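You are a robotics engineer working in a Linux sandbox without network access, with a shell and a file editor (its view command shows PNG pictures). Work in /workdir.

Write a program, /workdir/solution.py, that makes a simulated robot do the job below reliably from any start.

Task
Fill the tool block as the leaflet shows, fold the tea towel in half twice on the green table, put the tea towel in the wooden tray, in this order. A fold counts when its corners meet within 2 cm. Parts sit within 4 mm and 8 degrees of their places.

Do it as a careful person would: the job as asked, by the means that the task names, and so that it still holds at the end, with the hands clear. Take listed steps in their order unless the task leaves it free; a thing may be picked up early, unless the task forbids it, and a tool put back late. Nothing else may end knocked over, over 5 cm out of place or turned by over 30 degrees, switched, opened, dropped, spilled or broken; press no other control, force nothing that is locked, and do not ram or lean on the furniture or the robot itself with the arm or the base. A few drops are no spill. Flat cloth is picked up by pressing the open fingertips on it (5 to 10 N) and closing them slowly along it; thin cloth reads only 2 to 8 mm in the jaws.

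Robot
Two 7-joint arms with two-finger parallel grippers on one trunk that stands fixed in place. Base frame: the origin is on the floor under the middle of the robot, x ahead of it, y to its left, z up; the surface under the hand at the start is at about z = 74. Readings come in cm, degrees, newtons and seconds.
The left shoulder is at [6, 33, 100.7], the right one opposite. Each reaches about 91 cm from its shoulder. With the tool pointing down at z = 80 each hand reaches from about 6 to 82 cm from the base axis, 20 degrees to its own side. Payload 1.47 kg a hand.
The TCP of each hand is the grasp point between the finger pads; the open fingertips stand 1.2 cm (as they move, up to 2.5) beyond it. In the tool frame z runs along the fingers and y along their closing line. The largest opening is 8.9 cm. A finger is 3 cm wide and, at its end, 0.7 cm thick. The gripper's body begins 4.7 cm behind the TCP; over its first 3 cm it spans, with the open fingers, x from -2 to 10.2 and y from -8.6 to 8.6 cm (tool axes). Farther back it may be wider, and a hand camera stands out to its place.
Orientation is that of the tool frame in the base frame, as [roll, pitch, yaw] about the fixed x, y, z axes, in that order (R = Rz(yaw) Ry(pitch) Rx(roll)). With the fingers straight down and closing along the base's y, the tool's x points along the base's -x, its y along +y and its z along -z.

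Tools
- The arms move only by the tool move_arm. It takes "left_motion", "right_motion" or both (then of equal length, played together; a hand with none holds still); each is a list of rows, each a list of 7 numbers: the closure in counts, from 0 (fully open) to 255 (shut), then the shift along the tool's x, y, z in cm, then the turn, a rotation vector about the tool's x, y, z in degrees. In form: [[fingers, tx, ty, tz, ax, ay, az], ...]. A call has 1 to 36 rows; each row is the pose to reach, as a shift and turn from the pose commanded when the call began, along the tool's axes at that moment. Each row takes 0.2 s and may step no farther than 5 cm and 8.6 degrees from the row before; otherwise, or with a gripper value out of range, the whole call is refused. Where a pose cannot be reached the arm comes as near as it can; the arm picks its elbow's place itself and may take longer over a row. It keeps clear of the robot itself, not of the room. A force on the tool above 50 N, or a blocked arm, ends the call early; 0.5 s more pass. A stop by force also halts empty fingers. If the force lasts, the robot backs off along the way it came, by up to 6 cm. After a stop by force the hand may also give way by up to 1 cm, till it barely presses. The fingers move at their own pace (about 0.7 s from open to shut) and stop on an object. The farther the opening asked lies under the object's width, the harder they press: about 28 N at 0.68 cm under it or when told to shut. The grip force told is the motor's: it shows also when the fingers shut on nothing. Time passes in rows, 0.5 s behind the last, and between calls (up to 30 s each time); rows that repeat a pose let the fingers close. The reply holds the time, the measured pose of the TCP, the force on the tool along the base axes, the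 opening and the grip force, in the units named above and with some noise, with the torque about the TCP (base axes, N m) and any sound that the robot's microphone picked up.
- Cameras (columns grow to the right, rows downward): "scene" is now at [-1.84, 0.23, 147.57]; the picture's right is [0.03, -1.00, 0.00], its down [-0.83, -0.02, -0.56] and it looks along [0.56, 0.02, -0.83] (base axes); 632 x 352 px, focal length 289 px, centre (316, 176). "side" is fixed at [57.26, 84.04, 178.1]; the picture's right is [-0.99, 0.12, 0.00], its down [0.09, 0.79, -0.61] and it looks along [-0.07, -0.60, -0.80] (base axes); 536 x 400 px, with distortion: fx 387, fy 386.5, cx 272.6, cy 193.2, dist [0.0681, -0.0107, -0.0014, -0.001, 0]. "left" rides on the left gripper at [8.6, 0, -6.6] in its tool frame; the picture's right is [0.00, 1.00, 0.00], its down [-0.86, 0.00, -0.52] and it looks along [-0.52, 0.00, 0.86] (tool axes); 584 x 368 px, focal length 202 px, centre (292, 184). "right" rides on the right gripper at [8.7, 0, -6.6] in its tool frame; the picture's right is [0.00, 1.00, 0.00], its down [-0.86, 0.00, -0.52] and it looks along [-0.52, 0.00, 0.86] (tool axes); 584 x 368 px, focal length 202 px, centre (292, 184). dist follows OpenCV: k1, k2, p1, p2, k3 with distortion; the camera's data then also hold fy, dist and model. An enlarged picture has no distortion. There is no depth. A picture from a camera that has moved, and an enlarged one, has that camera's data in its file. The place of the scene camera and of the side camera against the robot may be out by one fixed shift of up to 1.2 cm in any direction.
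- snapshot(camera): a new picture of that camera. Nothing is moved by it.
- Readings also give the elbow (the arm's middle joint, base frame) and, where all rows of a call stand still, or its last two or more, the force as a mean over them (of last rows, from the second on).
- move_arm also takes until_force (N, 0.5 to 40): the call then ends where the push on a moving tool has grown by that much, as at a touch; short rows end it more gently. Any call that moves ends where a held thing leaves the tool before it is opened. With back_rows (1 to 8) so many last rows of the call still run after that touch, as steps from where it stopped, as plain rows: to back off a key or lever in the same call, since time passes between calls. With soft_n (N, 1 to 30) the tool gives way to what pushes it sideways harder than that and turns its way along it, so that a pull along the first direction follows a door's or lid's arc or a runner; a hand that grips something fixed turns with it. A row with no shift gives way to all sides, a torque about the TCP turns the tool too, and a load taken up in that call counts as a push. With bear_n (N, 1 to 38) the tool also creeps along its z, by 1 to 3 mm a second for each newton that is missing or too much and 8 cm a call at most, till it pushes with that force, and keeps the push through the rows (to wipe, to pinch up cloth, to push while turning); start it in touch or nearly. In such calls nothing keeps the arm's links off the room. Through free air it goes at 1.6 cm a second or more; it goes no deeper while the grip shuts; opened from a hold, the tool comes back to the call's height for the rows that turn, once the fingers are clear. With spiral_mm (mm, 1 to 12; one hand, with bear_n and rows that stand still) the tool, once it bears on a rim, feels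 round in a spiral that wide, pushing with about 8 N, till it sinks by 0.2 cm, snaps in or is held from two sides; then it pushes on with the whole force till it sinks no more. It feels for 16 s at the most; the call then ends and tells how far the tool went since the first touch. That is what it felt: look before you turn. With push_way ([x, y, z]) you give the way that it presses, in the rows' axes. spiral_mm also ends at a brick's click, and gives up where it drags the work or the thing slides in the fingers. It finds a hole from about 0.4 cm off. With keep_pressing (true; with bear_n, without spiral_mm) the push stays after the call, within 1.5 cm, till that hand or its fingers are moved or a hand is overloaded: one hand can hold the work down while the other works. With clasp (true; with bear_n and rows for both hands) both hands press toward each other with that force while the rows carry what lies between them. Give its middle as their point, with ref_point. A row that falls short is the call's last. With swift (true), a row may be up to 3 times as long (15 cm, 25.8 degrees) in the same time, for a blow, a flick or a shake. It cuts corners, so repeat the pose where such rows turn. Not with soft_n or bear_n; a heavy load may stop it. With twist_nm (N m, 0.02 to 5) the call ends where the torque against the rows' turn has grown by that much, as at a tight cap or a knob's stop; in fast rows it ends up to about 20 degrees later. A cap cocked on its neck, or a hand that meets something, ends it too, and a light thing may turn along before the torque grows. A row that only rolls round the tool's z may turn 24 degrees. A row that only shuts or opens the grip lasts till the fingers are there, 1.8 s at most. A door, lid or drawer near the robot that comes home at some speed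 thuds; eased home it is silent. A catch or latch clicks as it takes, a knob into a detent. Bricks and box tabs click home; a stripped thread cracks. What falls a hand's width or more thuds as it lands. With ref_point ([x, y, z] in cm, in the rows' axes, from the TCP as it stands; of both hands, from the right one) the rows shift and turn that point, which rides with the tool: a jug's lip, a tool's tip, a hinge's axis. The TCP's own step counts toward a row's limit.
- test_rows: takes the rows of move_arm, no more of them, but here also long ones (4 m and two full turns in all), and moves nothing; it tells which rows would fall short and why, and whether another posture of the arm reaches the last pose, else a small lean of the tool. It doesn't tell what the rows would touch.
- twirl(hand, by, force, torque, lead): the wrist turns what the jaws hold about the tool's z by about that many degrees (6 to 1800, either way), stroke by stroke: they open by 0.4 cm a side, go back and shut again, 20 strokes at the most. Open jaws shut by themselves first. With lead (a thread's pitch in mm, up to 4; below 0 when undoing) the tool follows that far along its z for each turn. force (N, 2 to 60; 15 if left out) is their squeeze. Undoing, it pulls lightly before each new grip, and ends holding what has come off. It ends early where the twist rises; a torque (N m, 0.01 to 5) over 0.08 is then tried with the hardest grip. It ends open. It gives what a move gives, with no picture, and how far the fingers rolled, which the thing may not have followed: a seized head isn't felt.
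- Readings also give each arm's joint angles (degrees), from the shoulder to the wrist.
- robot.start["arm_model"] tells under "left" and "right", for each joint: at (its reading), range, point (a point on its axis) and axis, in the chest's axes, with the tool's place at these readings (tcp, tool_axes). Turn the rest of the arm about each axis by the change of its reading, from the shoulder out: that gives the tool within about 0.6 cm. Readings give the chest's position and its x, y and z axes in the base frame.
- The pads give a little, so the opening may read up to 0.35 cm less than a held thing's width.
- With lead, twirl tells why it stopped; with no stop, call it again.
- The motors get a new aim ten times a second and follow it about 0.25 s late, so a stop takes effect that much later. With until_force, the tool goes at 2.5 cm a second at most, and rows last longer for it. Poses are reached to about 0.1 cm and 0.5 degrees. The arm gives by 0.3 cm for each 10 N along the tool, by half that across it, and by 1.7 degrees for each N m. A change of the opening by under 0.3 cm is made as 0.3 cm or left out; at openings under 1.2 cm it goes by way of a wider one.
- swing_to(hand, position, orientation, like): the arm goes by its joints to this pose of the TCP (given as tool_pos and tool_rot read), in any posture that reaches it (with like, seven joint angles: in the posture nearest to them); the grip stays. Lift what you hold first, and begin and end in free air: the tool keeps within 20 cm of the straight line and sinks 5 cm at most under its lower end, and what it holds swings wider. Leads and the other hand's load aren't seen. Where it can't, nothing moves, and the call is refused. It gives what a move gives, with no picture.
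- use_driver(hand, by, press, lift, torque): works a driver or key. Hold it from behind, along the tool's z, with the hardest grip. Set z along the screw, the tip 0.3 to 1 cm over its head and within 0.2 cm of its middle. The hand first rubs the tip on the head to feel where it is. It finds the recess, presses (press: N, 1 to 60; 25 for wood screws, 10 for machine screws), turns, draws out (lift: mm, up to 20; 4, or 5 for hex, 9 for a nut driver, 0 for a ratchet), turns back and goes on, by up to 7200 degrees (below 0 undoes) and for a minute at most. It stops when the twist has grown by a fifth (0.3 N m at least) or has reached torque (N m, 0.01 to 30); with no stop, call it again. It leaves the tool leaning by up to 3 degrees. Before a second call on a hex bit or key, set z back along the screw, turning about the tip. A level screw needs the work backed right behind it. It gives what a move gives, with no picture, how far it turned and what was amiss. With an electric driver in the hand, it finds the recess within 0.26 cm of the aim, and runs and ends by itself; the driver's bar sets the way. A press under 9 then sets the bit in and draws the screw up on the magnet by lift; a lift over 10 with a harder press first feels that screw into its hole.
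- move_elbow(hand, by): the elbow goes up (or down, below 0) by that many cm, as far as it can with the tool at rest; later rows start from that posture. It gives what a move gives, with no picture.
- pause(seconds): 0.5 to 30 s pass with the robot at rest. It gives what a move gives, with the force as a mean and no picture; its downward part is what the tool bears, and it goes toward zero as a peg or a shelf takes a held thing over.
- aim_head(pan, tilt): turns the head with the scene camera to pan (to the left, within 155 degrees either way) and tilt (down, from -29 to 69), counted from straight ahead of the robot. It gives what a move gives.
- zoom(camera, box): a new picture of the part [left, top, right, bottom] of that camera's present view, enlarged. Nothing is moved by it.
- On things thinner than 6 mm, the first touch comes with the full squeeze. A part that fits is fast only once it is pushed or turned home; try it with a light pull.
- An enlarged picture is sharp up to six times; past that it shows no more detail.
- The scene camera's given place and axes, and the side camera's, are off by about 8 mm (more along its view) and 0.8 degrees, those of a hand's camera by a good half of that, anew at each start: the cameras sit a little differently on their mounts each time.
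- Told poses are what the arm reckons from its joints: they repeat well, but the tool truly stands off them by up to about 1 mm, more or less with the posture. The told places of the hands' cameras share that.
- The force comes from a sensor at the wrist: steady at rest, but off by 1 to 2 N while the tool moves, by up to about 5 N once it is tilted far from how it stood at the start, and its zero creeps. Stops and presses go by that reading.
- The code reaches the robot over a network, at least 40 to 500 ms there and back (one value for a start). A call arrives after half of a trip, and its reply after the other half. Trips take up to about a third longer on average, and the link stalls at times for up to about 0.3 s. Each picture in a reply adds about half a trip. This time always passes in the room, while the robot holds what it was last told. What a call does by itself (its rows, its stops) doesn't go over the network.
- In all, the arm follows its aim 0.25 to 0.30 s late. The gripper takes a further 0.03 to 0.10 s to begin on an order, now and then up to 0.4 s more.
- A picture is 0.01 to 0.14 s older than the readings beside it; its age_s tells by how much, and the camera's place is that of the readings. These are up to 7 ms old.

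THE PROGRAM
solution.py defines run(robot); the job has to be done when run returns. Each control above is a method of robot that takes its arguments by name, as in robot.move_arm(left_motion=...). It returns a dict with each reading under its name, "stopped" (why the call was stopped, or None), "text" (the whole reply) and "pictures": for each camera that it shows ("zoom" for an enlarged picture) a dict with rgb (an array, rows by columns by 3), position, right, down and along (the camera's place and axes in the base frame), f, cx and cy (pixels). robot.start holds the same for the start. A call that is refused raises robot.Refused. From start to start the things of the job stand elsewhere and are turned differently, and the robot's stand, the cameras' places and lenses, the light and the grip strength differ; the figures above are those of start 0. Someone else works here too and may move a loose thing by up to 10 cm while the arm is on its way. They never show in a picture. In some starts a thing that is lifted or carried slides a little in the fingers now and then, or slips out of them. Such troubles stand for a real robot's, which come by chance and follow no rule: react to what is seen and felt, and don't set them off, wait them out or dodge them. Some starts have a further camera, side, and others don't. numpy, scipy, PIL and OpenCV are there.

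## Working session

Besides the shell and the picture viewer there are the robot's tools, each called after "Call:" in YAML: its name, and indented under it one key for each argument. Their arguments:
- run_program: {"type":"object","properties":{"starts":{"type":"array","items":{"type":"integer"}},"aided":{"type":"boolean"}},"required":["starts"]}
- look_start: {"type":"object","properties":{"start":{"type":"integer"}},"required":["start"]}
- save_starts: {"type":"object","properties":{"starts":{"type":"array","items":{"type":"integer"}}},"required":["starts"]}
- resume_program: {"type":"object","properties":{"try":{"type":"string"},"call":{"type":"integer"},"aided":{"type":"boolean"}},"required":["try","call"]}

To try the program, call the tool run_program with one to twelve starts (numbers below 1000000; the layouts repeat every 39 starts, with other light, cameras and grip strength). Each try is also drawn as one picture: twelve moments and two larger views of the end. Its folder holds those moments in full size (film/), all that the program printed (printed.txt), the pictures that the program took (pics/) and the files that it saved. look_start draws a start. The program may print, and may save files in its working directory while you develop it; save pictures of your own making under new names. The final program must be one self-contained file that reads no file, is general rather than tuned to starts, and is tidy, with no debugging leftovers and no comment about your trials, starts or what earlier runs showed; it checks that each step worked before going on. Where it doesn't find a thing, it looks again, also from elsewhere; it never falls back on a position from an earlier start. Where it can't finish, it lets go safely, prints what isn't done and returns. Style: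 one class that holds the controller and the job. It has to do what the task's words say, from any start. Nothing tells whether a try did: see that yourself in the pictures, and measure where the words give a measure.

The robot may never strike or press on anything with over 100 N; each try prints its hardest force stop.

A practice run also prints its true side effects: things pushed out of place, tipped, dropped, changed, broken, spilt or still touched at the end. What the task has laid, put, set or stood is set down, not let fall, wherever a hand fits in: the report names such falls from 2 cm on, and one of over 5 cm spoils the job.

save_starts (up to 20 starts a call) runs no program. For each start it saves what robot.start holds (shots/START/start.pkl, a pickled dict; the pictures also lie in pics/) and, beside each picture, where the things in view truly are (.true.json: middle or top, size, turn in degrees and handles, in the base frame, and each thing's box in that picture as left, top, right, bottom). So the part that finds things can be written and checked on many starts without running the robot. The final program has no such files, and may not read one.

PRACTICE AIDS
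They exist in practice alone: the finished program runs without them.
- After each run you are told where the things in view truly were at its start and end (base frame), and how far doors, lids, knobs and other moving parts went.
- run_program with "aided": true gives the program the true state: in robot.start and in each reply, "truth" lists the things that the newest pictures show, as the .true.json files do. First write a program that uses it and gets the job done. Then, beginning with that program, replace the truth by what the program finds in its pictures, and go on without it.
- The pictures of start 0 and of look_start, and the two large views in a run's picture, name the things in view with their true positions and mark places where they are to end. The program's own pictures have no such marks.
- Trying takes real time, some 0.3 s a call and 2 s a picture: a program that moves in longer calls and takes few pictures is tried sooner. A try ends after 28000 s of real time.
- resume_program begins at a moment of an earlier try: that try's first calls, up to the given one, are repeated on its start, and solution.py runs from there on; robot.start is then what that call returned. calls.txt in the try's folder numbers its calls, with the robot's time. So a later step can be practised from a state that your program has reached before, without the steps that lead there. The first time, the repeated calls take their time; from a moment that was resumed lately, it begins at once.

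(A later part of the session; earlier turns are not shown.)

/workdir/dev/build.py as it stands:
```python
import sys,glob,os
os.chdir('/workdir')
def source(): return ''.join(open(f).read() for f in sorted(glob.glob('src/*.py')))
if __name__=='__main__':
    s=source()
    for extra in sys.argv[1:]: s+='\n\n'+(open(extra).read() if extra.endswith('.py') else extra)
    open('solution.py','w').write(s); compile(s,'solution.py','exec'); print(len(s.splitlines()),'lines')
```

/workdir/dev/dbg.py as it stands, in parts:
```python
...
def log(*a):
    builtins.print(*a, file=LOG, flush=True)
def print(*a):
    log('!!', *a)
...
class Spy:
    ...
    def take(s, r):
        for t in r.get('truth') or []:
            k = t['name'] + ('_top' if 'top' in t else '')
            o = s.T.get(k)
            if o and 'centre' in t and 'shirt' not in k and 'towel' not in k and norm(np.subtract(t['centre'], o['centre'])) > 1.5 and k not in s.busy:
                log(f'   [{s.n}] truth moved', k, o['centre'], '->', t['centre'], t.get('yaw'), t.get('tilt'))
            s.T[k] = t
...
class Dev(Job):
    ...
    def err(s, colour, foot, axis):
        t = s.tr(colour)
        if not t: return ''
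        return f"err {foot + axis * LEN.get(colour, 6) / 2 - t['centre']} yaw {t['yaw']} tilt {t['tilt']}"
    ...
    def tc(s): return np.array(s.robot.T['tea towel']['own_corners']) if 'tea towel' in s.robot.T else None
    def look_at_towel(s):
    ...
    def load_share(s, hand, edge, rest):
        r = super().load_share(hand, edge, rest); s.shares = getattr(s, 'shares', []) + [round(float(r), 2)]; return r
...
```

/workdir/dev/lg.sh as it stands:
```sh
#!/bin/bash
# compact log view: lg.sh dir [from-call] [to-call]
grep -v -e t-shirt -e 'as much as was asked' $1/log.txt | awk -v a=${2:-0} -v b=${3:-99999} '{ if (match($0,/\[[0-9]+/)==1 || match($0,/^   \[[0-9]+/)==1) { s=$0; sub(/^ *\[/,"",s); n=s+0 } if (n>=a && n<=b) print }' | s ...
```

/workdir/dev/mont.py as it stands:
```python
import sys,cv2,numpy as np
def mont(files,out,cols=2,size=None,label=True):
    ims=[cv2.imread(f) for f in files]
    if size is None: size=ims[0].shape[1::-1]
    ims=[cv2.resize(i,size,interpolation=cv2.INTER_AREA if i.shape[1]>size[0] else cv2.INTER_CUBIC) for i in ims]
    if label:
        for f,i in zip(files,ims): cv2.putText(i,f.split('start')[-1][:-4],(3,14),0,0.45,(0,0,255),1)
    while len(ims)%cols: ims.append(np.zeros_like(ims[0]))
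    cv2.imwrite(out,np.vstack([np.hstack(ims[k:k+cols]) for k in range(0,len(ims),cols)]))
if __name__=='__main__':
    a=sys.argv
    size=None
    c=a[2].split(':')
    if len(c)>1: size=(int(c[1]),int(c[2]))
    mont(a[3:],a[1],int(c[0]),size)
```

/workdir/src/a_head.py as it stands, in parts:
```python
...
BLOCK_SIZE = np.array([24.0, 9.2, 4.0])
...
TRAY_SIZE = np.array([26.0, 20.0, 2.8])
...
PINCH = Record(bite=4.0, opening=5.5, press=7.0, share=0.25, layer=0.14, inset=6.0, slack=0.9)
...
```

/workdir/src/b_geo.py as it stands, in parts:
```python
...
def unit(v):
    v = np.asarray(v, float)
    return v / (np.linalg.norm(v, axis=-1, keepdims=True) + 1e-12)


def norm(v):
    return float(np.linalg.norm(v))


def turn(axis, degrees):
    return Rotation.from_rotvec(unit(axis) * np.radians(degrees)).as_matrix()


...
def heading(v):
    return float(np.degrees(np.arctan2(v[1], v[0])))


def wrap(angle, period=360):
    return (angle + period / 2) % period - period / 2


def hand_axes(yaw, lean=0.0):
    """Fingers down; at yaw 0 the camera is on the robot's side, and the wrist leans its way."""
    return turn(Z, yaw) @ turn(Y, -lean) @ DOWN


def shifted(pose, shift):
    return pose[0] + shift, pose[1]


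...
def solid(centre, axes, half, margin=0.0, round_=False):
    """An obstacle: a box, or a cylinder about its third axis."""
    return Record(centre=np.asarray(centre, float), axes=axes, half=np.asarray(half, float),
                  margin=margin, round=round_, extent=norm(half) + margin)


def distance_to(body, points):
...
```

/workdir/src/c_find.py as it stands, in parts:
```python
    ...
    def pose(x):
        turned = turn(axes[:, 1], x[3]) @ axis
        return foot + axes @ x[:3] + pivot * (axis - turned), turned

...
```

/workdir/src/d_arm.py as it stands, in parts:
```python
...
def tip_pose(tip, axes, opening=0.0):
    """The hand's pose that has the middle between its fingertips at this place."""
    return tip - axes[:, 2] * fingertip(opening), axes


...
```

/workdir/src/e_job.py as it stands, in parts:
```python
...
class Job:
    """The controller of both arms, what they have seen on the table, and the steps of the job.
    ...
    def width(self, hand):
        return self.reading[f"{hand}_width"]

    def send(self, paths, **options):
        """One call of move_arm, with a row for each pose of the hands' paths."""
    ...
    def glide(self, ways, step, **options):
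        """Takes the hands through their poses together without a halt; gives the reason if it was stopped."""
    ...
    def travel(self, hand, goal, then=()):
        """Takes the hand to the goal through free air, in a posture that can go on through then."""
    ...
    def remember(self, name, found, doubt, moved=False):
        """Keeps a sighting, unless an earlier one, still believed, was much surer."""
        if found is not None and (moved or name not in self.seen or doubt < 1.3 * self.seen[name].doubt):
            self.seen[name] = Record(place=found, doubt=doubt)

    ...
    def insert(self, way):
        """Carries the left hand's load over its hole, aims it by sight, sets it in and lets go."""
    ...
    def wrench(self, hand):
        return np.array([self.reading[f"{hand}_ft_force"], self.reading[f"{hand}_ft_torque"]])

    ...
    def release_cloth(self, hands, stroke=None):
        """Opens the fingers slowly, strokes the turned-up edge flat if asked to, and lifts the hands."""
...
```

View /workdir/view/a.png

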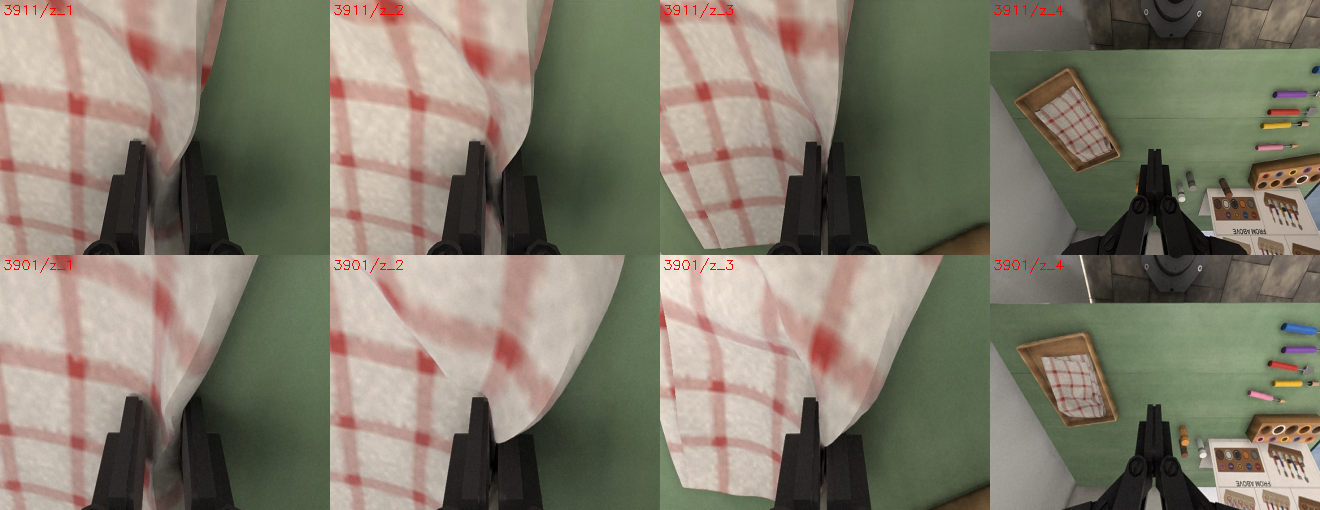

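```bash
cd /workdir && cat > dev/v.sh <<'E'
#!/bin/bash
cd /workdir; python dev/build.py dev/dbg.py dev/exp_p4.py dev/resume.py "V=dict(dict(bite=4,at=.47,step=.42,press=7,mid=1.7,end=0,sink=.2),$1)" >/dev/null
E
cat > dev/l.sh <<'E'
#!/bin/bash
cd /workdir; for d in $(ls -d runs/* | tail -$1); do echo $d; dev/lg.sh $d | grep -v 'END\|swing\|^\[3\]' | sed 's/tray err.*//' | cut -c1-170; done
E
chmod +x dev/v.sh dev/l.sh; dev/v.sh "end=1.2,sink=0"
```

```text
(no output)
```

Call:
resume_program:
  try: "022_start3911"
  call: 42
  aided: true

```text
start 3911: the program ran to its end; ended at 138 s after 21 calls; force stops 0; side effects: none; picture: runs/026_start3911/film.png
truly, at the start (base frame, cm): tool block middle [61.7, 39.0, 76.0], turned 101.0 degrees; little spade middle [40.5, 30.6, 74.7], turned -180.0 degrees; little rake middle [30.1, 37.2, 74.7], turned -176.0 degrees; little tamper middle [44.3, 29.8, 74.7], turned -177.0 degrees; little brush middle [35.9, 29.7, 74.7], turned -179.0 degrees; little dibber middle [51.8, 31.9, 74.7], turned -177.0 degrees; gravel vial middle [64.1, 1.5, 77.0], turned -94.0 degrees; sand vial middle [65.2, -19.1, 77.0], turned -141.0 degrees; charcoal vial middle [79.8, -10.1, 77.0], turned -64.0 degrees; chalk vial middle [69.9, -1.9, 77.0], turned -22.0 degrees; bark vial middle [67.7, 16.5, 77.0], turned -131.0 degrees; tea towel middle [44.1, -1.5, 74.1], its own corners [[29.5, -22.1, 74.1], [57.6, -22.0, 74.1], [58.1, 18.2, 74.1], [29.9, 18.2, 74.1]], 100% lying open; green table top [66.5, 0.0, 74.0], turned 90.0 degrees; wooden tray top [45.1, -39.1, 74.5], turned 111.0 degrees; wooden tray middle [45.1, -39.1, 75.4], turned -69.0 degrees; tool block leaflet middle [81.5, 31.7, 87.3], turned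 -90.0 degrees
truly, at the end (base frame, cm): tool block middle [61.7, 39.0, 76.0], turned 101.0 degrees; little spade middle [40.5, 30.6, 74.7], turned -180.0 degrees; little rake middle [30.1, 37.2, 74.7], turned -176.0 degrees; little tamper middle [44.3, 29.8, 74.7], turned -177.0 degrees; little brush middle [35.9, 29.7, 74.7], turned -179.0 degrees; little dibber middle [51.8, 31.9, 74.7], turned -177.0 degrees; gravel vial middle [64.1, 1.5, 77.0], turned -94.0 degrees; sand vial middle [65.2, -19.1, 77.0], turned -141.0 degrees; charcoal vial middle [79.8, -10.1, 77.0], turned -64.0 degrees; chalk vial middle [69.9, -1.9, 77.0], turned -22.0 degrees; bark vial middle [67.7, 16.5, 77.0], turned -131.0 degrees; tea towel middle [36.3, -12.2, 74.5], its own corners [[28.5, -21.0, 74.1], [28.9, -20.7, 74.3], [28.2, -21.4, 74.4], [29.8, -20.6, 75.2]], 27% lying open; green table top [66.5, 0.0, 74.0], turned 90.0 degrees; wooden tray top [45.1, -39.1, 74.5], turned 111.0 degrees; wooden tray middle [45.1, -39.1, 75.4], turned -69.0 degrees; folded yellow t-shirt middle [51.5, 76.8, 77.1], turned -89.0 degrees
```

```bash
/workdir/dev/v.sh "end=1.2,sink=0,bite=6,mid=2.0"
```

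```text
(no output)
```

Call:
resume_program:
  try: "022_start3911"
  call: 42
  aided: true

```text
start 3911: the program ran to its end; ended at 138 s after 21 calls; force stops 0; side effects: none; picture: runs/027_start3911/film.png
truly, at the start (base frame, cm): tool block middle [61.7, 39.0, 76.0], turned 101.0 degrees; little spade middle [40.5, 30.6, 74.7], turned -180.0 degrees; little rake middle [30.1, 37.2, 74.7], turned -176.0 degrees; little tamper middle [44.3, 29.8, 74.7], turned -177.0 degrees; little brush middle [35.9, 29.7, 74.7], turned -179.0 degrees; little dibber middle [51.8, 31.9, 74.7], turned -177.0 degrees; gravel vial middle [64.1, 1.5, 77.0], turned -94.0 degrees; sand vial middle [65.2, -19.1, 77.0], turned -141.0 degrees; charcoal vial middle [79.8, -10.1, 77.0], turned -64.0 degrees; chalk vial middle [69.9, -1.9, 77.0], turned -22.0 degrees; bark vial middle [67.7, 16.5, 77.0], turned -131.0 degrees; tea towel middle [44.1, -1.5, 74.1], its own corners [[29.5, -22.1, 74.1], [57.6, -22.0, 74.1], [58.1, 18.2, 74.1], [29.9, 18.2, 74.1]], 100% lying open; green table top [66.5, 0.0, 74.0], turned 90.0 degrees; wooden tray top [45.1, -39.1, 74.5], turned 111.0 degrees; wooden tray middle [45.1, -39.1, 75.4], turned -69.0 degrees; tool block leaflet middle [81.5, 31.7, 87.3], turned -90.0 degrees
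truly, at the end (base frame, cm): tool block middle [61.7, 39.0, 76.0], turned 101.0 degrees; little spade middle [40.5, 30.6, 74.7], turned -180.0 degrees; little rake middle [30.1, 37.2, 74.7], turned -176.0 degrees; little tamper middle [44.3, 29.8, 74.7], turned -177.0 degrees; little brush middle [35.9, 29.7, 74.7], turned -179.0 degrees; little dibber middle [51.8, 31.9, 74.7], turned -177.0 degrees; gravel vial middle [64.1, 1.5, 77.0], turned -94.0 degrees; sand vial middle [65.2, -19.1, 77.0], turned -141.0 degrees; charcoal vial middle [79.8, -10.1, 77.0], turned -64.0 degrees; chalk vial middle [69.9, -1.9, 77.0], turned -22.0 degrees; bark vial middle [67.7, 16.5, 77.0], turned -131.0 degrees; tea towel middle [42.4, -31.4, 75.9], its own corners [[31.3, -19.2, 74.1], [32.4, -19.3, 74.6], [34.6, -34.3, 74.6], [35.6, -34.6, 75.1]], 30% lying open; green table top [66.5, 0.0, 74.0], turned 90.0 degrees; wooden tray top [45.1, -39.1, 74.5], turned 111.0 degrees; wooden tray middle [45.1, -39.1, 75.4], turned -69.0 degrees; folded yellow t-shirt middle [51.5, 76.8, 77.1], turned -89.0 degrees
```

```bash
/workdir/dev/v.sh "end=1.0,sink=0,bite=3,press=12,step=.36"
```

```text
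(no output)
```

Call:
resume_program:
  try: "022_start3911"
  call: 42
  aided: true

```text
start 3911: the program ran to its end; ended at 137 s after 21 calls; force stops 0; side effects: none; picture: runs/028_start3911/film.png
truly, at the start (base frame, cm): tool block middle [61.7, 39.0, 76.0], turned 101.0 degrees; little spade middle [40.5, 30.6, 74.7], turned -180.0 degrees; little rake middle [30.1, 37.2, 74.7], turned -176.0 degrees; little tamper middle [44.3, 29.8, 74.7], turned -177.0 degrees; little brush middle [35.9, 29.7, 74.7], turned -179.0 degrees; little dibber middle [51.8, 31.9, 74.7], turned -177.0 degrees; gravel vial middle [64.1, 1.5, 77.0], turned -94.0 degrees; sand vial middle [65.2, -19.1, 77.0], turned -141.0 degrees; charcoal vial middle [79.8, -10.1, 77.0], turned -64.0 degrees; chalk vial middle [69.9, -1.9, 77.0], turned -22.0 degrees; bark vial middle [67.7, 16.5, 77.0], turned -131.0 degrees; tea towel middle [44.1, -1.5, 74.1], its own corners [[29.5, -22.1, 74.1], [57.6, -22.0, 74.1], [58.1, 18.2, 74.1], [29.9, 18.2, 74.1]], 100% lying open; green table top [66.5, 0.0, 74.0], turned 90.0 degrees; wooden tray top [45.1, -39.1, 74.5], turned 111.0 degrees; wooden tray middle [45.1, -39.1, 75.4], turned -69.0 degrees; tool block leaflet middle [81.5, 31.7, 87.3], turned -90.0 degrees
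truly, at the end (base frame, cm): tool block middle [61.7, 39.0, 76.0], turned 101.0 degrees; little spade middle [40.5, 30.6, 74.7], turned -180.0 degrees; little rake middle [30.1, 37.2, 74.7], turned -176.0 degrees; little tamper middle [44.3, 29.8, 74.7], turned -177.0 degrees; little brush middle [35.9, 29.7, 74.7], turned -179.0 degrees; little dibber middle [51.8, 31.9, 74.7], turned -177.0 degrees; gravel vial middle [64.1, 1.5, 77.0], turned -94.0 degrees; sand vial middle [65.2, -19.1, 77.0], turned -141.0 degrees; charcoal vial middle [79.8, -10.1, 77.0], turned -64.0 degrees; chalk vial middle [69.9, -1.9, 77.0], turned -22.0 degrees; bark vial middle [67.7, 16.5, 77.0], turned -131.0 degrees; tea towel middle [36.7, -11.7, 74.5], its own corners [[28.8, -20.4, 74.1], [29.2, -20.1, 74.3], [28.4, -20.7, 74.4], [29.0, -19.4, 75.2]], 27% lying open; green table top [66.5, 0.0, 74.0], turned 90.0 degrees; wooden tray top [45.1, -39.1, 74.5], turned 111.0 degrees; wooden tray middle [45.1, -39.1, 75.4], turned -69.0 degrees; folded yellow t-shirt middle [51.5, 76.8, 77.1], turned -89.0 degrees
```

```bash
cd /workdir; dev/l.sh 3; python dev/mont.py view/a.png 4:330:255 runs/02[678]*/z_*.png
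```

```text
runs/026_start3911
[6] sunk [.02 .08 .03] -.16
[7] 1.68 [.29 .09 .02] [2.8 -.1 6. -.03 . .01]
[8] 1 w 1.68 g 4.1 [.4 .3 .2] [-.3 -.4 .3] [.4 .8 1.2] MAX 1.66
 [9] stopped: stopped in row 3 (right hand): the held thing left the tool; the commanded pose is now the measured one
[9] 1.08 [-.14 .08 .12] [.2 -.2 2.1 .03 .03 -.01]
[10] 2 w 1.08 g .0 [.4 .3 .2] [-.3 -.4 .3] [1.4 .5 1.1] MAX 2.08
[12] 3 w 1.08 g .0 [.4 .3 .2] [-.3 -.4 .3] [1.3 .4 1.1] MAX 1.96
[19] towel folds 2 sides [14.7 20.3 14.6 20.7] miss [.4 .3 .2] [-.3 -.4 .3] [1.3 .4 1.1] MAX 1.96 
runs/027_start3911
[6] sunk [.07 -.02 .] -.04
[7] 1.96 [.29 .03 .02] [3.2 -.8 6.2 -.05 -.03 .01]
[8] 1 w 1.96 g 3.2 [.4 .3 .2] [-.3 -.4 .3] [-.2 .5 1.2] MAX 1.32
[9] 1.45 [.06 .04 .06] [2.5 -1.2 7. .03 .02 -.01]
[10] 2 w 1.45 g 11.8 [.3 .3 .2] [-.3 -.4 .3] [-.3 1. 1.1] MAX 1.61
[12] 3 w 1.4 g 10.5 [.5 .2 .4] [3.1 -1.1 .3] [3.6 .2 .9] MAX 3.72
[19] towel folds None sides [13.7 22.8 11.3 30.4] miss [1.1 -.1 .5] [3.3 -15.1 .5] [4.3 -15.4 1.] MAX 16.02
runs/028_start3911
[6] sunk [.09 .03 .02] .34
[7] 1.73 [.4 .07 .01] [4.2 -.3 11. -.06 .04 .03]
[8] 1 w 1.73 g 2.4 [.4 .4 .2] [-.3 -.4 .3] [-.1 .6 1.2] MAX 1.36
[9] 1.24 [.07 .07 .06] [3.8 -.3 11.6 -.03 .14 .]
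[10] 2 w 1.24 g 8.8 [.4 .3 .2] [-.3 -.4 .3] [.1 1. 1.] MAX 1.62
 [11] stopped: stopped in row 5 (right hand): the held thing left the tool; the commanded pose is now the measured one
[12] 3 w .92 g .0 [.4 .3 .2] [-.4 -.3 .3] [.2 1. 1.1] MAX 1.64
[19] towel folds 2 sides [14.6 20.5 14.7 21.] miss [.4 .3 .2] [-.4 -.3 .3] [.2 1. 1.1] MAX 1.64 
```

View /workdir/view/a.png

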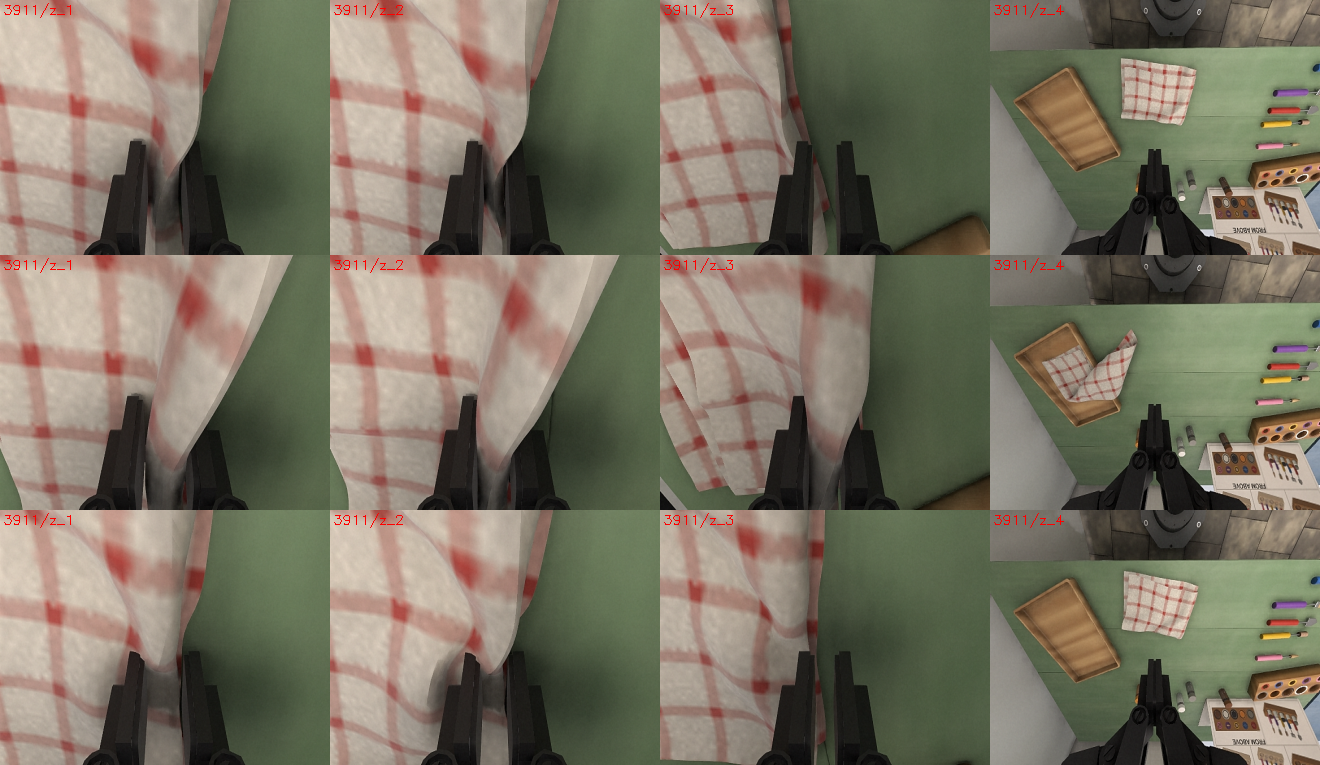

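```bash
cd /workdir; for d in runs/01[5-8]_*; do if grep -q "crease\|corner" $d/log.txt; then echo $d; dev/lg.sh $d | grep -v 'swing\|END\|fold1\|stopped' | cut -c1-130; fi; done | head -70; grep -l . runs/01[2-8]_*/log.txt | wc -l
```

```text
runs/018_start0
('crease', 'hang', .6, 6.5, 3.5, 5, 0) {'inset': 1.0}
[22] fold2 32 -24 (0.4 .6 .2) (0.3 .0 .3) (0.1 .9 .8) top 3.0
[25] grab dz -.04 tq -.18 w 1.19 33 -25 (0.3 .6 .2) (0.2 .0 .3) (-.1 1.3 .8) top 3.6
[28] hang .33 tail [3.25 -1.48 -.29 -1.18] z [4.7 3.7 2.8 5.9] 54 -29 (-5.4 -1.0 -1.0) (-5.3 -4.2 -1.9) (-5.7 -2.7 1.2) top 24.1
[30] down .33 55 -30 (-3.0 -1.9 .5) (-5.2 -3.8 .0) (-2.2 -3.4 .6) top 5.3
Traceback (most recent call last):
 File "solution.py", line 1484, in run
 MAIN(job)
 ~~~~^^^^^
 File "solution.py", line 1636, in MAIN
 to_tray(s, u, v, *P)
 ~~~~~~~^^^^^^^^^^^^^
 File "solution.py", line 1629, in to_tray
 show(s, f"laid off {(s.robot.T['tea towel']['centre'] - T) @ np.array([fwd, np.cross(Z, fwd), Z]).T} {s.robot.T['tea towel']['siz
 ~~~~~~~~~~~~~~~~~~~~~~^^^^^^^^
KeyError: 'size'

runs/018_start1
('crease', 'hang', .6, 5, 3.5, 5, 2) {'inset': 3.5}
[20] fold2 33 -19 (0.3 .7 .2) (0.9 -2.8 .0) (0.4 .2 1.8) top 3.9
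[23] grab dz -.11 tq -.15 w .3 33 -19 (0.4 .7 .2) (0.5 -2.2 .0) (-.2 1.0 1.6) top 3.4
[26] hang .3 tail [.51 -.61 -1.61 -2.19] z [4.4 5.3 4.4 7.6] 34 -34 (-1.0 -.9 .9) (-2.2 .3 .0) (-2.8 .4 3.2) top 24.9
[28] down .3 38 -34 (-.3 -.9 .2) (-2.0 .7 .0) (0.7 1.4 .7) top 5.4
Traceback (most recent call last):
 File "solution.py", line 1484, in run
 MAIN(job)
 ~~~~^^^^^
 File "solution.py", line 1636, in MAIN
 to_tray(s, u, v, *P)
 ~~~~~~~^^^^^^^^^^^^^
 File "solution.py", line 1629, in to_tray
 show(s, f"laid off {(s.robot.T['tea towel']['centre'] - T) @ np.array([fwd, np.cross(Z, fwd), Z]).T} {s.robot.T['tea towel']['siz
 ~~~~~~~~~~~~~~~~~~~~~~^^^^^^^^
KeyError: 'size'

runs/018_start3
('crease', 'hang', .7, 7.5, 4.5, 6, 0) {'inset': 5}
[20] fold2 32 -29 (0.3 .5 .2) (-.2 .3 .3) (-.2 1.1 1.2) top 2.4
[23] grab dz -.09 tq -.17 w .88 32 -30 (0.3 .5 .2) (0.1 .7 .3) (0.2 2.3 1.4) top 3.4
[25] hang .36 tail [-2.3 -2.34 -.76 -2.33] z [2.1 2.3 4.8 6.4] 45 -34 (-.3 -1.3 .2) (1.6 .2 2.7) (0.1 .7 4.3) top 23.7
[27] down .36 47 -34 (-.1 -1.2 .1) (3.0 .3 -.1) (4.0 .5 .6) top 5.7
Traceback (most recent call last):
 File "solution.py", line 1484, in run
 MAIN(job)
 ~~~~^^^^^
 File "solution.py", line 1636, in MAIN
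 to_tray(s, u, v, *P)
 ~~~~~~~^^^^^^^^^^^^^
 File "solution.py", line 1629, in to_tray
 show(s, f"laid off {(s.robot.T['tea towel']['centre'] - T) @ np.array([fwd, np.cross(Z, fwd), Z]).T} {s.robot.T['tea towel']['siz
 ~~~~~~~~~~~~~~~~~~~~~~^^^^^^^^
KeyError: 'size'

44
```

```bash
cd /workdir && cat > dev/exp_p5.py <<'E'
def setup(s):
    s.robot.take(s.robot.snapshot(camera='scene'))
    t = s.robot.T; tb = t['green table_top']['top']; W = t['wooden tray_top']
    s.remember('near edge', tb[0] - 39, 1); s.remember('right edge', tb[1] - 59, 1)
    s.remember('tray', np.array([*W['top'][:2], W['yaw'] + 90]), 100)
    s.remember('towel', np.array([*t['tea towel']['centre'][:2], 90]), 100)
def f1(v): return '(' + ' '.join(f'{x:.1f}' for x in v) + ')'
def spread(s, tag):
    t = s.tc(); log(tag, f"w {s.width('right')}", f1(t[0] - s.t0), '|', *[f1(p - t[0]) for p in t[1:]], f'MAX {max(norm(a - b) for a in t for b in t):.1f}')
    return max(norm(a - b) for a in t for b in t)
def own(s, tag):
    r = s.robot.zoom(camera='right', box=[152, 90, 432, 300]); cv2.imwrite(f'z_{s.k}{tag}.png', r['pictures']['zoom']['rgb'][..., ::-1]); return spread(s, ' ' + tag)
def ppose(edge, opening, step, cap):
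    gap = max(opening, 1.2); tilt = np.clip(np.arcsin(step / (gap + 0.7)), 0, np.radians(cap))
    tip = edge.spot - edge.inward * gap / 2 + Z * (gap / 2 + 0.7) * np.sin(tilt)
    return tip_pose(tip, turn(np.cross(edge.inward, Z), np.degrees(tilt)) @ edge.axes, gap)
def cycle(s, V):
    c = Job.look_at_towel(s); nr, fr, fl, nl = c; s.t0 = s.tc()[0]; log(V)
    V = dict(dict(side='far', at=.47, bite=4, press=7, step=.42, cap=8, share=.3, rows=14, lift=7), **V)
    w = PINCH.opening = V['bite'] + 1.5; h = 'right'
    a, b, inward, yaw = dict(far=(fr, fl, -X, -90), near=(nr, nl, X, -90), right=(nr, fr, Y, 0), left=(nl, fl, -Y, 0))[V['side']]
    n = np.cross(Z, unit(b - a)); n *= np.sign(n @ inward)
    edge = Record(spot=a + V['at'] * (b - a) + V['bite'] * n, inward=n, axes=hand_axes(yaw + wrap(heading(n) - heading(inward))))
    step = V['step']; down = ppose(edge, w, step, V['cap']); s.opening[h] = w
    s.travel(h, shifted(down, 8 * Z), [down]); rest = s.wrench(h); sh = []
    for k in range(4):
        down = ppose(edge, w, step, V['cap'])
        s.glide({h: [shifted(down, .4 * Z)]}, 2.0); s.send({h: [s.pose(h)] * 7}, bear_n=V['press']); sunk = s.pose(h)[0] - down[0]
        sh.append(round(float(s.load_share(h, edge, rest)), 2))
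        if abs(sh[-1] - V['share']) < .35 or k == 3: break
        step += .14 * (sh[-1] - V['share'])
    log(' shares', sh, f'step {step:.2f} sunk {sunk[2]:.2f}')
    ops = np.r_[np.linspace(w, 0, V['rows'] + 1)[1:], 0, 0]; s.opening[h] = ops
    if s.send({h: [shifted(ppose(edge, o, step, V['cap']), sunk) for o in ops]}, bear_n=V['press']): s.send({h: [s.pose(h)] * 3})
    log(' rose', f1(s.pose(h)[0] - ppose(edge, 0, step, V['cap'])[0] - sunk)); own(s, 'a')
    L = V['lift']
    s.glide({h: [tip_pose(edge.spot - n * x + Z * z, edge.axes) for x, z in ((1, 2.5), (1.5, L))]}, 1.5); own(s, 'b')
    s.glide({h: [tip_pose(edge.spot - n * x + Z * z, edge.axes) for x, z in ((3.5, 4), (4.5, 2.0))]}, 1.5)
    s.release_cloth([h]); return own(s, 'c')
def MAIN(s):
    setup(s)
    for s.k, V in enumerate(VS):
        if cycle(s, V) > 4: break
E
cat > dev/v.sh <<'E'
#!/bin/bash
cd /workdir; python dev/build.py dev/dbg.py dev/exp_p5.py dev/resume.py "VS=[$1]" >/dev/null
E
dev/v.sh "dict(press=20,step=.33,cap=15,share=.45)]*3+["
```

```text
(no output)
```

Call:
resume_program:
  try: "022_start3911"
  call: 42
  aided: true

```text
start 3911: the program ran to its end; ended at 186 s after 44 calls; force stops 0; side effects: none; picture: runs/029_start3911/film.png
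truly, at the start (base frame, cm): tool block middle [61.7, 39.0, 76.0], turned 101.0 degrees; little spade middle [40.5, 30.6, 74.7], turned -180.0 degrees; little rake middle [30.1, 37.2, 74.7], turned -176.0 degrees; little tamper middle [44.3, 29.8, 74.7], turned -177.0 degrees; little brush middle [35.9, 29.7, 74.7], turned -179.0 degrees; little dibber middle [51.8, 31.9, 74.7], turned -177.0 degrees; gravel vial middle [64.1, 1.5, 77.0], turned -94.0 degrees; sand vial middle [65.2, -19.1, 77.0], turned -141.0 degrees; charcoal vial middle [79.8, -10.1, 77.0], turned -64.0 degrees; chalk vial middle [69.9, -1.9, 77.0], turned -22.0 degrees; bark vial middle [67.7, 16.5, 77.0], turned -131.0 degrees; tea towel middle [44.1, -1.5, 74.1], its own corners [[29.5, -22.1, 74.1], [57.6, -22.0, 74.1], [58.1, 18.2, 74.1], [29.9, 18.2, 74.1]], 100% lying open; green table top [66.5, 0.0, 74.0], turned 90.0 degrees; wooden tray top [45.1, -39.1, 74.5], turned 111.0 degrees; wooden tray middle [45.1, -39.1, 75.4], turned -69.0 degrees; tool block leaflet middle [81.5, 31.7, 87.3], turned -90.0 degrees
truly, at the end (base frame, cm): tool block middle [61.7, 39.0, 76.0], turned 101.0 degrees; little spade middle [40.5, 30.6, 74.7], turned -180.0 degrees; little rake middle [30.1, 37.2, 74.7], turned -176.0 degrees; little tamper middle [44.3, 29.8, 74.7], turned -177.0 degrees; little brush middle [35.9, 29.7, 74.7], turned -179.0 degrees; little dibber middle [51.8, 31.9, 74.7], turned -177.0 degrees; gravel vial middle [64.1, 1.5, 77.0], turned -94.0 degrees; sand vial middle [65.2, -19.1, 77.0], turned -141.0 degrees; charcoal vial middle [79.8, -10.1, 77.0], turned -64.0 degrees; chalk vial middle [69.9, -1.9, 77.0], turned -22.0 degrees; bark vial middle [67.7, 16.5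, 77.0], turned -131.0 degrees; tea towel middle [51.0, -13.3, 74.6], its own corners [[44.0, -22.8, 74.1], [44.4, -22.5, 74.3], [44.2, -23.4, 74.4], [45.1, -22.0, 74.9]], 26% lying open; green table top [66.5, 0.0, 74.0], turned 90.0 degrees; wooden tray top [45.1, -39.1, 74.5], turned 111.0 degrees; wooden tray middle [45.1, -39.1, 75.4], turned -69.0 degrees; folded yellow t-shirt middle [51.5, 76.8, 77.1], turned -89.0 degrees
```

```bash
/workdir/dev/v.sh "dict(side='near',press=10,step=.38,cap=12),dict(side='right',press=10,step=.38,cap=12),dict(side='near',at=.2,press=10,step=.38,cap=12)"
```

```text
(no output)
```

Call:
resume_program:
  try: "022_start3911"
  call: 42
  aided: true

```text
start 3911: the program ran to its end; ended at 196 s after 57 calls; force stops 0; side effects: none; picture: runs/030_start3911/film.png
truly, at the start (base frame, cm): tool block middle [61.7, 39.0, 76.0], turned 101.0 degrees; little spade middle [40.5, 30.6, 74.7], turned -180.0 degrees; little rake middle [30.1, 37.2, 74.7], turned -176.0 degrees; little tamper middle [44.3, 29.8, 74.7], turned -177.0 degrees; little brush middle [35.9, 29.7, 74.7], turned -179.0 degrees; little dibber middle [51.8, 31.9, 74.7], turned -177.0 degrees; gravel vial middle [64.1, 1.5, 77.0], turned -94.0 degrees; sand vial middle [65.2, -19.1, 77.0], turned -141.0 degrees; charcoal vial middle [79.8, -10.1, 77.0], turned -64.0 degrees; chalk vial middle [69.9, -1.9, 77.0], turned -22.0 degrees; bark vial middle [67.7, 16.5, 77.0], turned -131.0 degrees; tea towel middle [44.1, -1.5, 74.1], its own corners [[29.5, -22.1, 74.1], [57.6, -22.0, 74.1], [58.1, 18.2, 74.1], [29.9, 18.2, 74.1]], 100% lying open; green table top [66.5, 0.0, 74.0], turned 90.0 degrees; wooden tray top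 [45.1, -39.1, 74.5], turned 111.0 degrees; wooden tray middle [45.1, -39.1, 75.4], turned -69.0 degrees; tool block leaflet middle [81.5, 31.7, 87.3], turned -90.0 degrees
truly, at the end (base frame, cm): tool block middle [61.7, 39.0, 76.0], turned 101.0 degrees; little spade middle [40.5, 30.6, 74.7], turned -180.0 degrees; little rake middle [30.1, 37.2, 74.7], turned -176.0 degrees; little tamper middle [44.3, 29.8, 74.7], turned -177.0 degrees; little brush middle [35.9, 29.7, 74.7], turned -179.0 degrees; little dibber middle [51.8, 31.9, 74.7], turned -177.0 degrees; gravel vial middle [64.1, 1.5, 77.0], turned -94.0 degrees; sand vial middle [65.2, -19.1, 77.0], turned -141.0 degrees; charcoal vial middle [79.8, -10.1, 77.0], turned -64.0 degrees; chalk vial middle [69.9, -1.9, 77.0], turned -22.0 degrees; bark vial middle [67.7, 16.5, 77.0], turned -131.0 degrees; tea towel middle [29.3, -16.4, 73.9], its own corners [[26.8, -23.3, 69.3], [26.0, -22.6, 69.4], [26.3, -22.7, 67.7], [24.5, -22.1, 67.6]], 25% lying open; green table top [66.5, 0.0, 74.0], turned 90.0 degrees; wooden tray top [45.1, -39.1, 74.5], turned 111.0 degrees; wooden tray middle [45.1, -39.1, 75.4], turned -69.0 degrees; folded yellow t-shirt middle [51.5, 76.8, 77.1], turned -89.0 degrees
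```

```bash
cd /workdir; dev/l.sh 2; python dev/mont.py view/a.png 6:220:165 $(ls -d runs/* | tail -2 | sed 's,$,/z_*.png,')
```

```text
runs/029_start3911
{'press': 20, 'step': .33, 'cap': 15, 'share': .45}
 shares [.73] step .33 sunk -.01
 rose (0.4 .3 .0)
 a w .6 (0.7 .1 .0) | (0.4 .3 .2) (-.3 -.4 .8) (0.1 .6 1.0) MAX 1.2
 b w .32 (2.5 .0 .0) | (0.4 .3 .2) (0.0 -.5 .3) (0.5 .6 .6) MAX 1.2
 c w 4.16 (4.3 -.1 .0) | (0.4 .4 .2) (0.1 -.5 .3) (0.6 .7 .9) MAX 1.4
{'press': 20, 'step': .33, 'cap': 15, 'share': .45}
 shares [.49] step .33 sunk -.03
 rose (0.3 .3 .0)
 a w .71 (1.3 -.1 .0) | (0.4 .3 .2) (0.1 -.6 .5) (0.6 .6 1.0) MAX 1.4
 b w .32 (3.0 -.2 .0) | (0.4 .2 .2) (0.2 -.6 .3) (0.7 .8 .5) MAX 1.5
 c w 4.23 (4.6 -.2 .0) | (0.3 .3 .2) (0.1 -.6 .3) (0.7 .9 .9) MAX 1.7
{'press': 20, 'step': .33, 'cap': 15, 'share': .45}
 shares [.66] step .33 sunk -.01
 rose (0.0 .4 .0)
 a w .32 (0.7 .1 .0) | (0.4 .3 .2) (0.2 -.6 .4) (0.9 1.1 .9) MAX 1.9
 b w .32 (3.2 -.7 .0) | (0.4 .3 .2) (0.1 -.6 .3) (0.9 .8 .5) MAX 1.6
 c w 4.12 (4.4 -.7 .0) | (0.4 .3 .2) (0.2 -.6 .3) (1.1 .8 .8) MAX 1.7
runs/030_start3911
{'side': 'near', 'press': 10, 'step': .38, 'cap': 12}
 shares [-.73, .25] step .24 sunk .07
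 rose (0.1 .1 .1)
 a w .37 (0.0 2.4 1.4) | (1.5 .9 .0) (-.6 1.9 -.1) (-.4 1.4 1.4) MAX 2.4
 b w .37 (-4.7 1.0 .0) | (3.9 4.2 4.9) (2.5 4.6 8.1) (3.2 3.1 10.0) MAX 10.9
 c w 4.16 (-5.4 1.1 .3) | (0.9 3.4 -.1) (-.7 2.6 -.5) (-.6 2.2 -.1) MAX 3.5
{'side': 'right', 'press': 10, 'step': .38, 'cap': 12}
 shares [-.37, .65, .39] step .34 sunk .07
 rose (0.0 -.1 .3)
 a w .71 (1.8 .5 .4) | (-1.1 2.3 -.6) (-1.6 .1 -.6) (-.7 -.8 1.8) MAX 3.9
 b w .37 (0.7 .9 6.5) | (-.6 .6 -.4) (-.4 -1.3 .4) (-.3 -.6 1.9) MAX 2.6
 c w 4.16 (-.6 -3.5 -1.0) | (-.5 1.1 -.2) (-1.2 .5 -.4) (-1.6 .7 .6) MAX 1.8
{'side': 'near', 'at': .2, 'press': 10, 'step': .38, 'cap': 12}
 shares [1.0, 1.0, .93, 1.0] step .66 sunk -.35
 [47] stopped: stopped in row 3 (right hand): the arm was blocked (arm near the robot's body); the commanded pose is now the measured one
 rose (-1.9 .7 .5)
 a w 1.29 (1.1 .7 -1.0) | (0.1 .8 1.0) (-.1 .0 .6) (-1.3 1.0 1.7) MAX 2.4
 b w .76 (2.8 -.4 5.6) | (0.2 .7 .8) (-.3 .2 .2) (-1.2 .9 .8) MAX 1.7
 c w 4.23 (1.9 .9 -4.2) | (-.8 .7 .2) (-.7 .6 -1.5) (-2.6 1.2 -1.5) MAX 3.2
```

View /workdir/view/a.png

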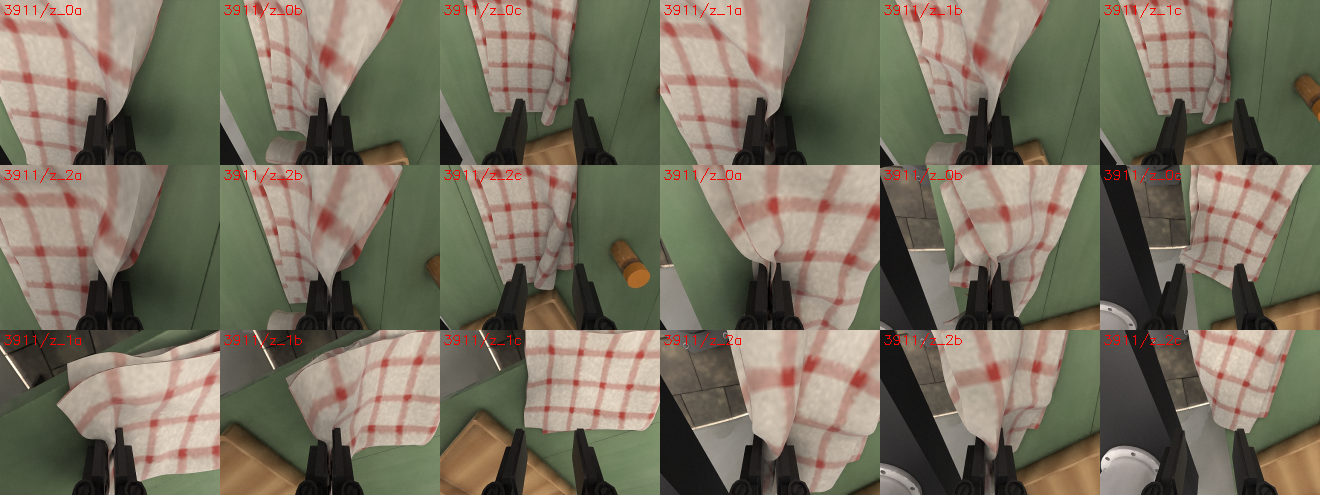

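```bash
cd /workdir && cat > dev/t6.py <<'E'
import sys,pickle; sys.path.insert(0,'dev')
from rec import *
T=pickle.load(open('dev/truth.pkl','rb'))
out=[]
for i in range(39):
    t=T[i]; c=np.array(t['tea towel']['own_corners']); W=t['wooden tray_top']; B=t['tool block']
    tray=solid([*W['top'][:2],75],turn(Z,W['yaw']+90),TRAY_SIZE/2); blk=solid(B['centre'],turn(Z,B['yaw']),BLOCK_SIZE/2)
    ne=t['green table_top']['top'][0]-39; near=c[[0,3],0].min(); pull=max(2,30-near,ne+3.5-near)-1.1
    u=unit(c[1]-c[0]); v=unit(c[0]-c[3]); p=c[0]+u*(pull+6)+Z
    g=next((d for d in np.arange(0,12,.5) if min(distance_to(tray,p+d*v+k*u) for k in (-1.5,1.5))<0),12)
    far=np.linspace(c[2],c[1],41)+Z; gb=min(distance_to(blk,far+k*u).min() for k in np.linspace(0,pull+1.6,5))
    if g<7 or gb<2: out.append(f'{i}: tray {g} block {gb:.1f} pull {pull:.1f}')
print('; '.join(out))
E
python dev/t6.py
```

```text
7: tray 4.0 block 17.6 pull 2.8; 13: tray 10.0 block 1.5 pull 0.9; 15: tray 5.0 block 5.2 pull 1.7; 20: tray 12 block -0.2 pull 0.9; 26: tray 5.5 block 7.5 pull 4.0; 30: tray 5.0 block 14.8 pull 2.7; 31: tray 3.0 block 8.7 pull 5.9; 37: tray 3.0 block 6.6 pull 6.6
```

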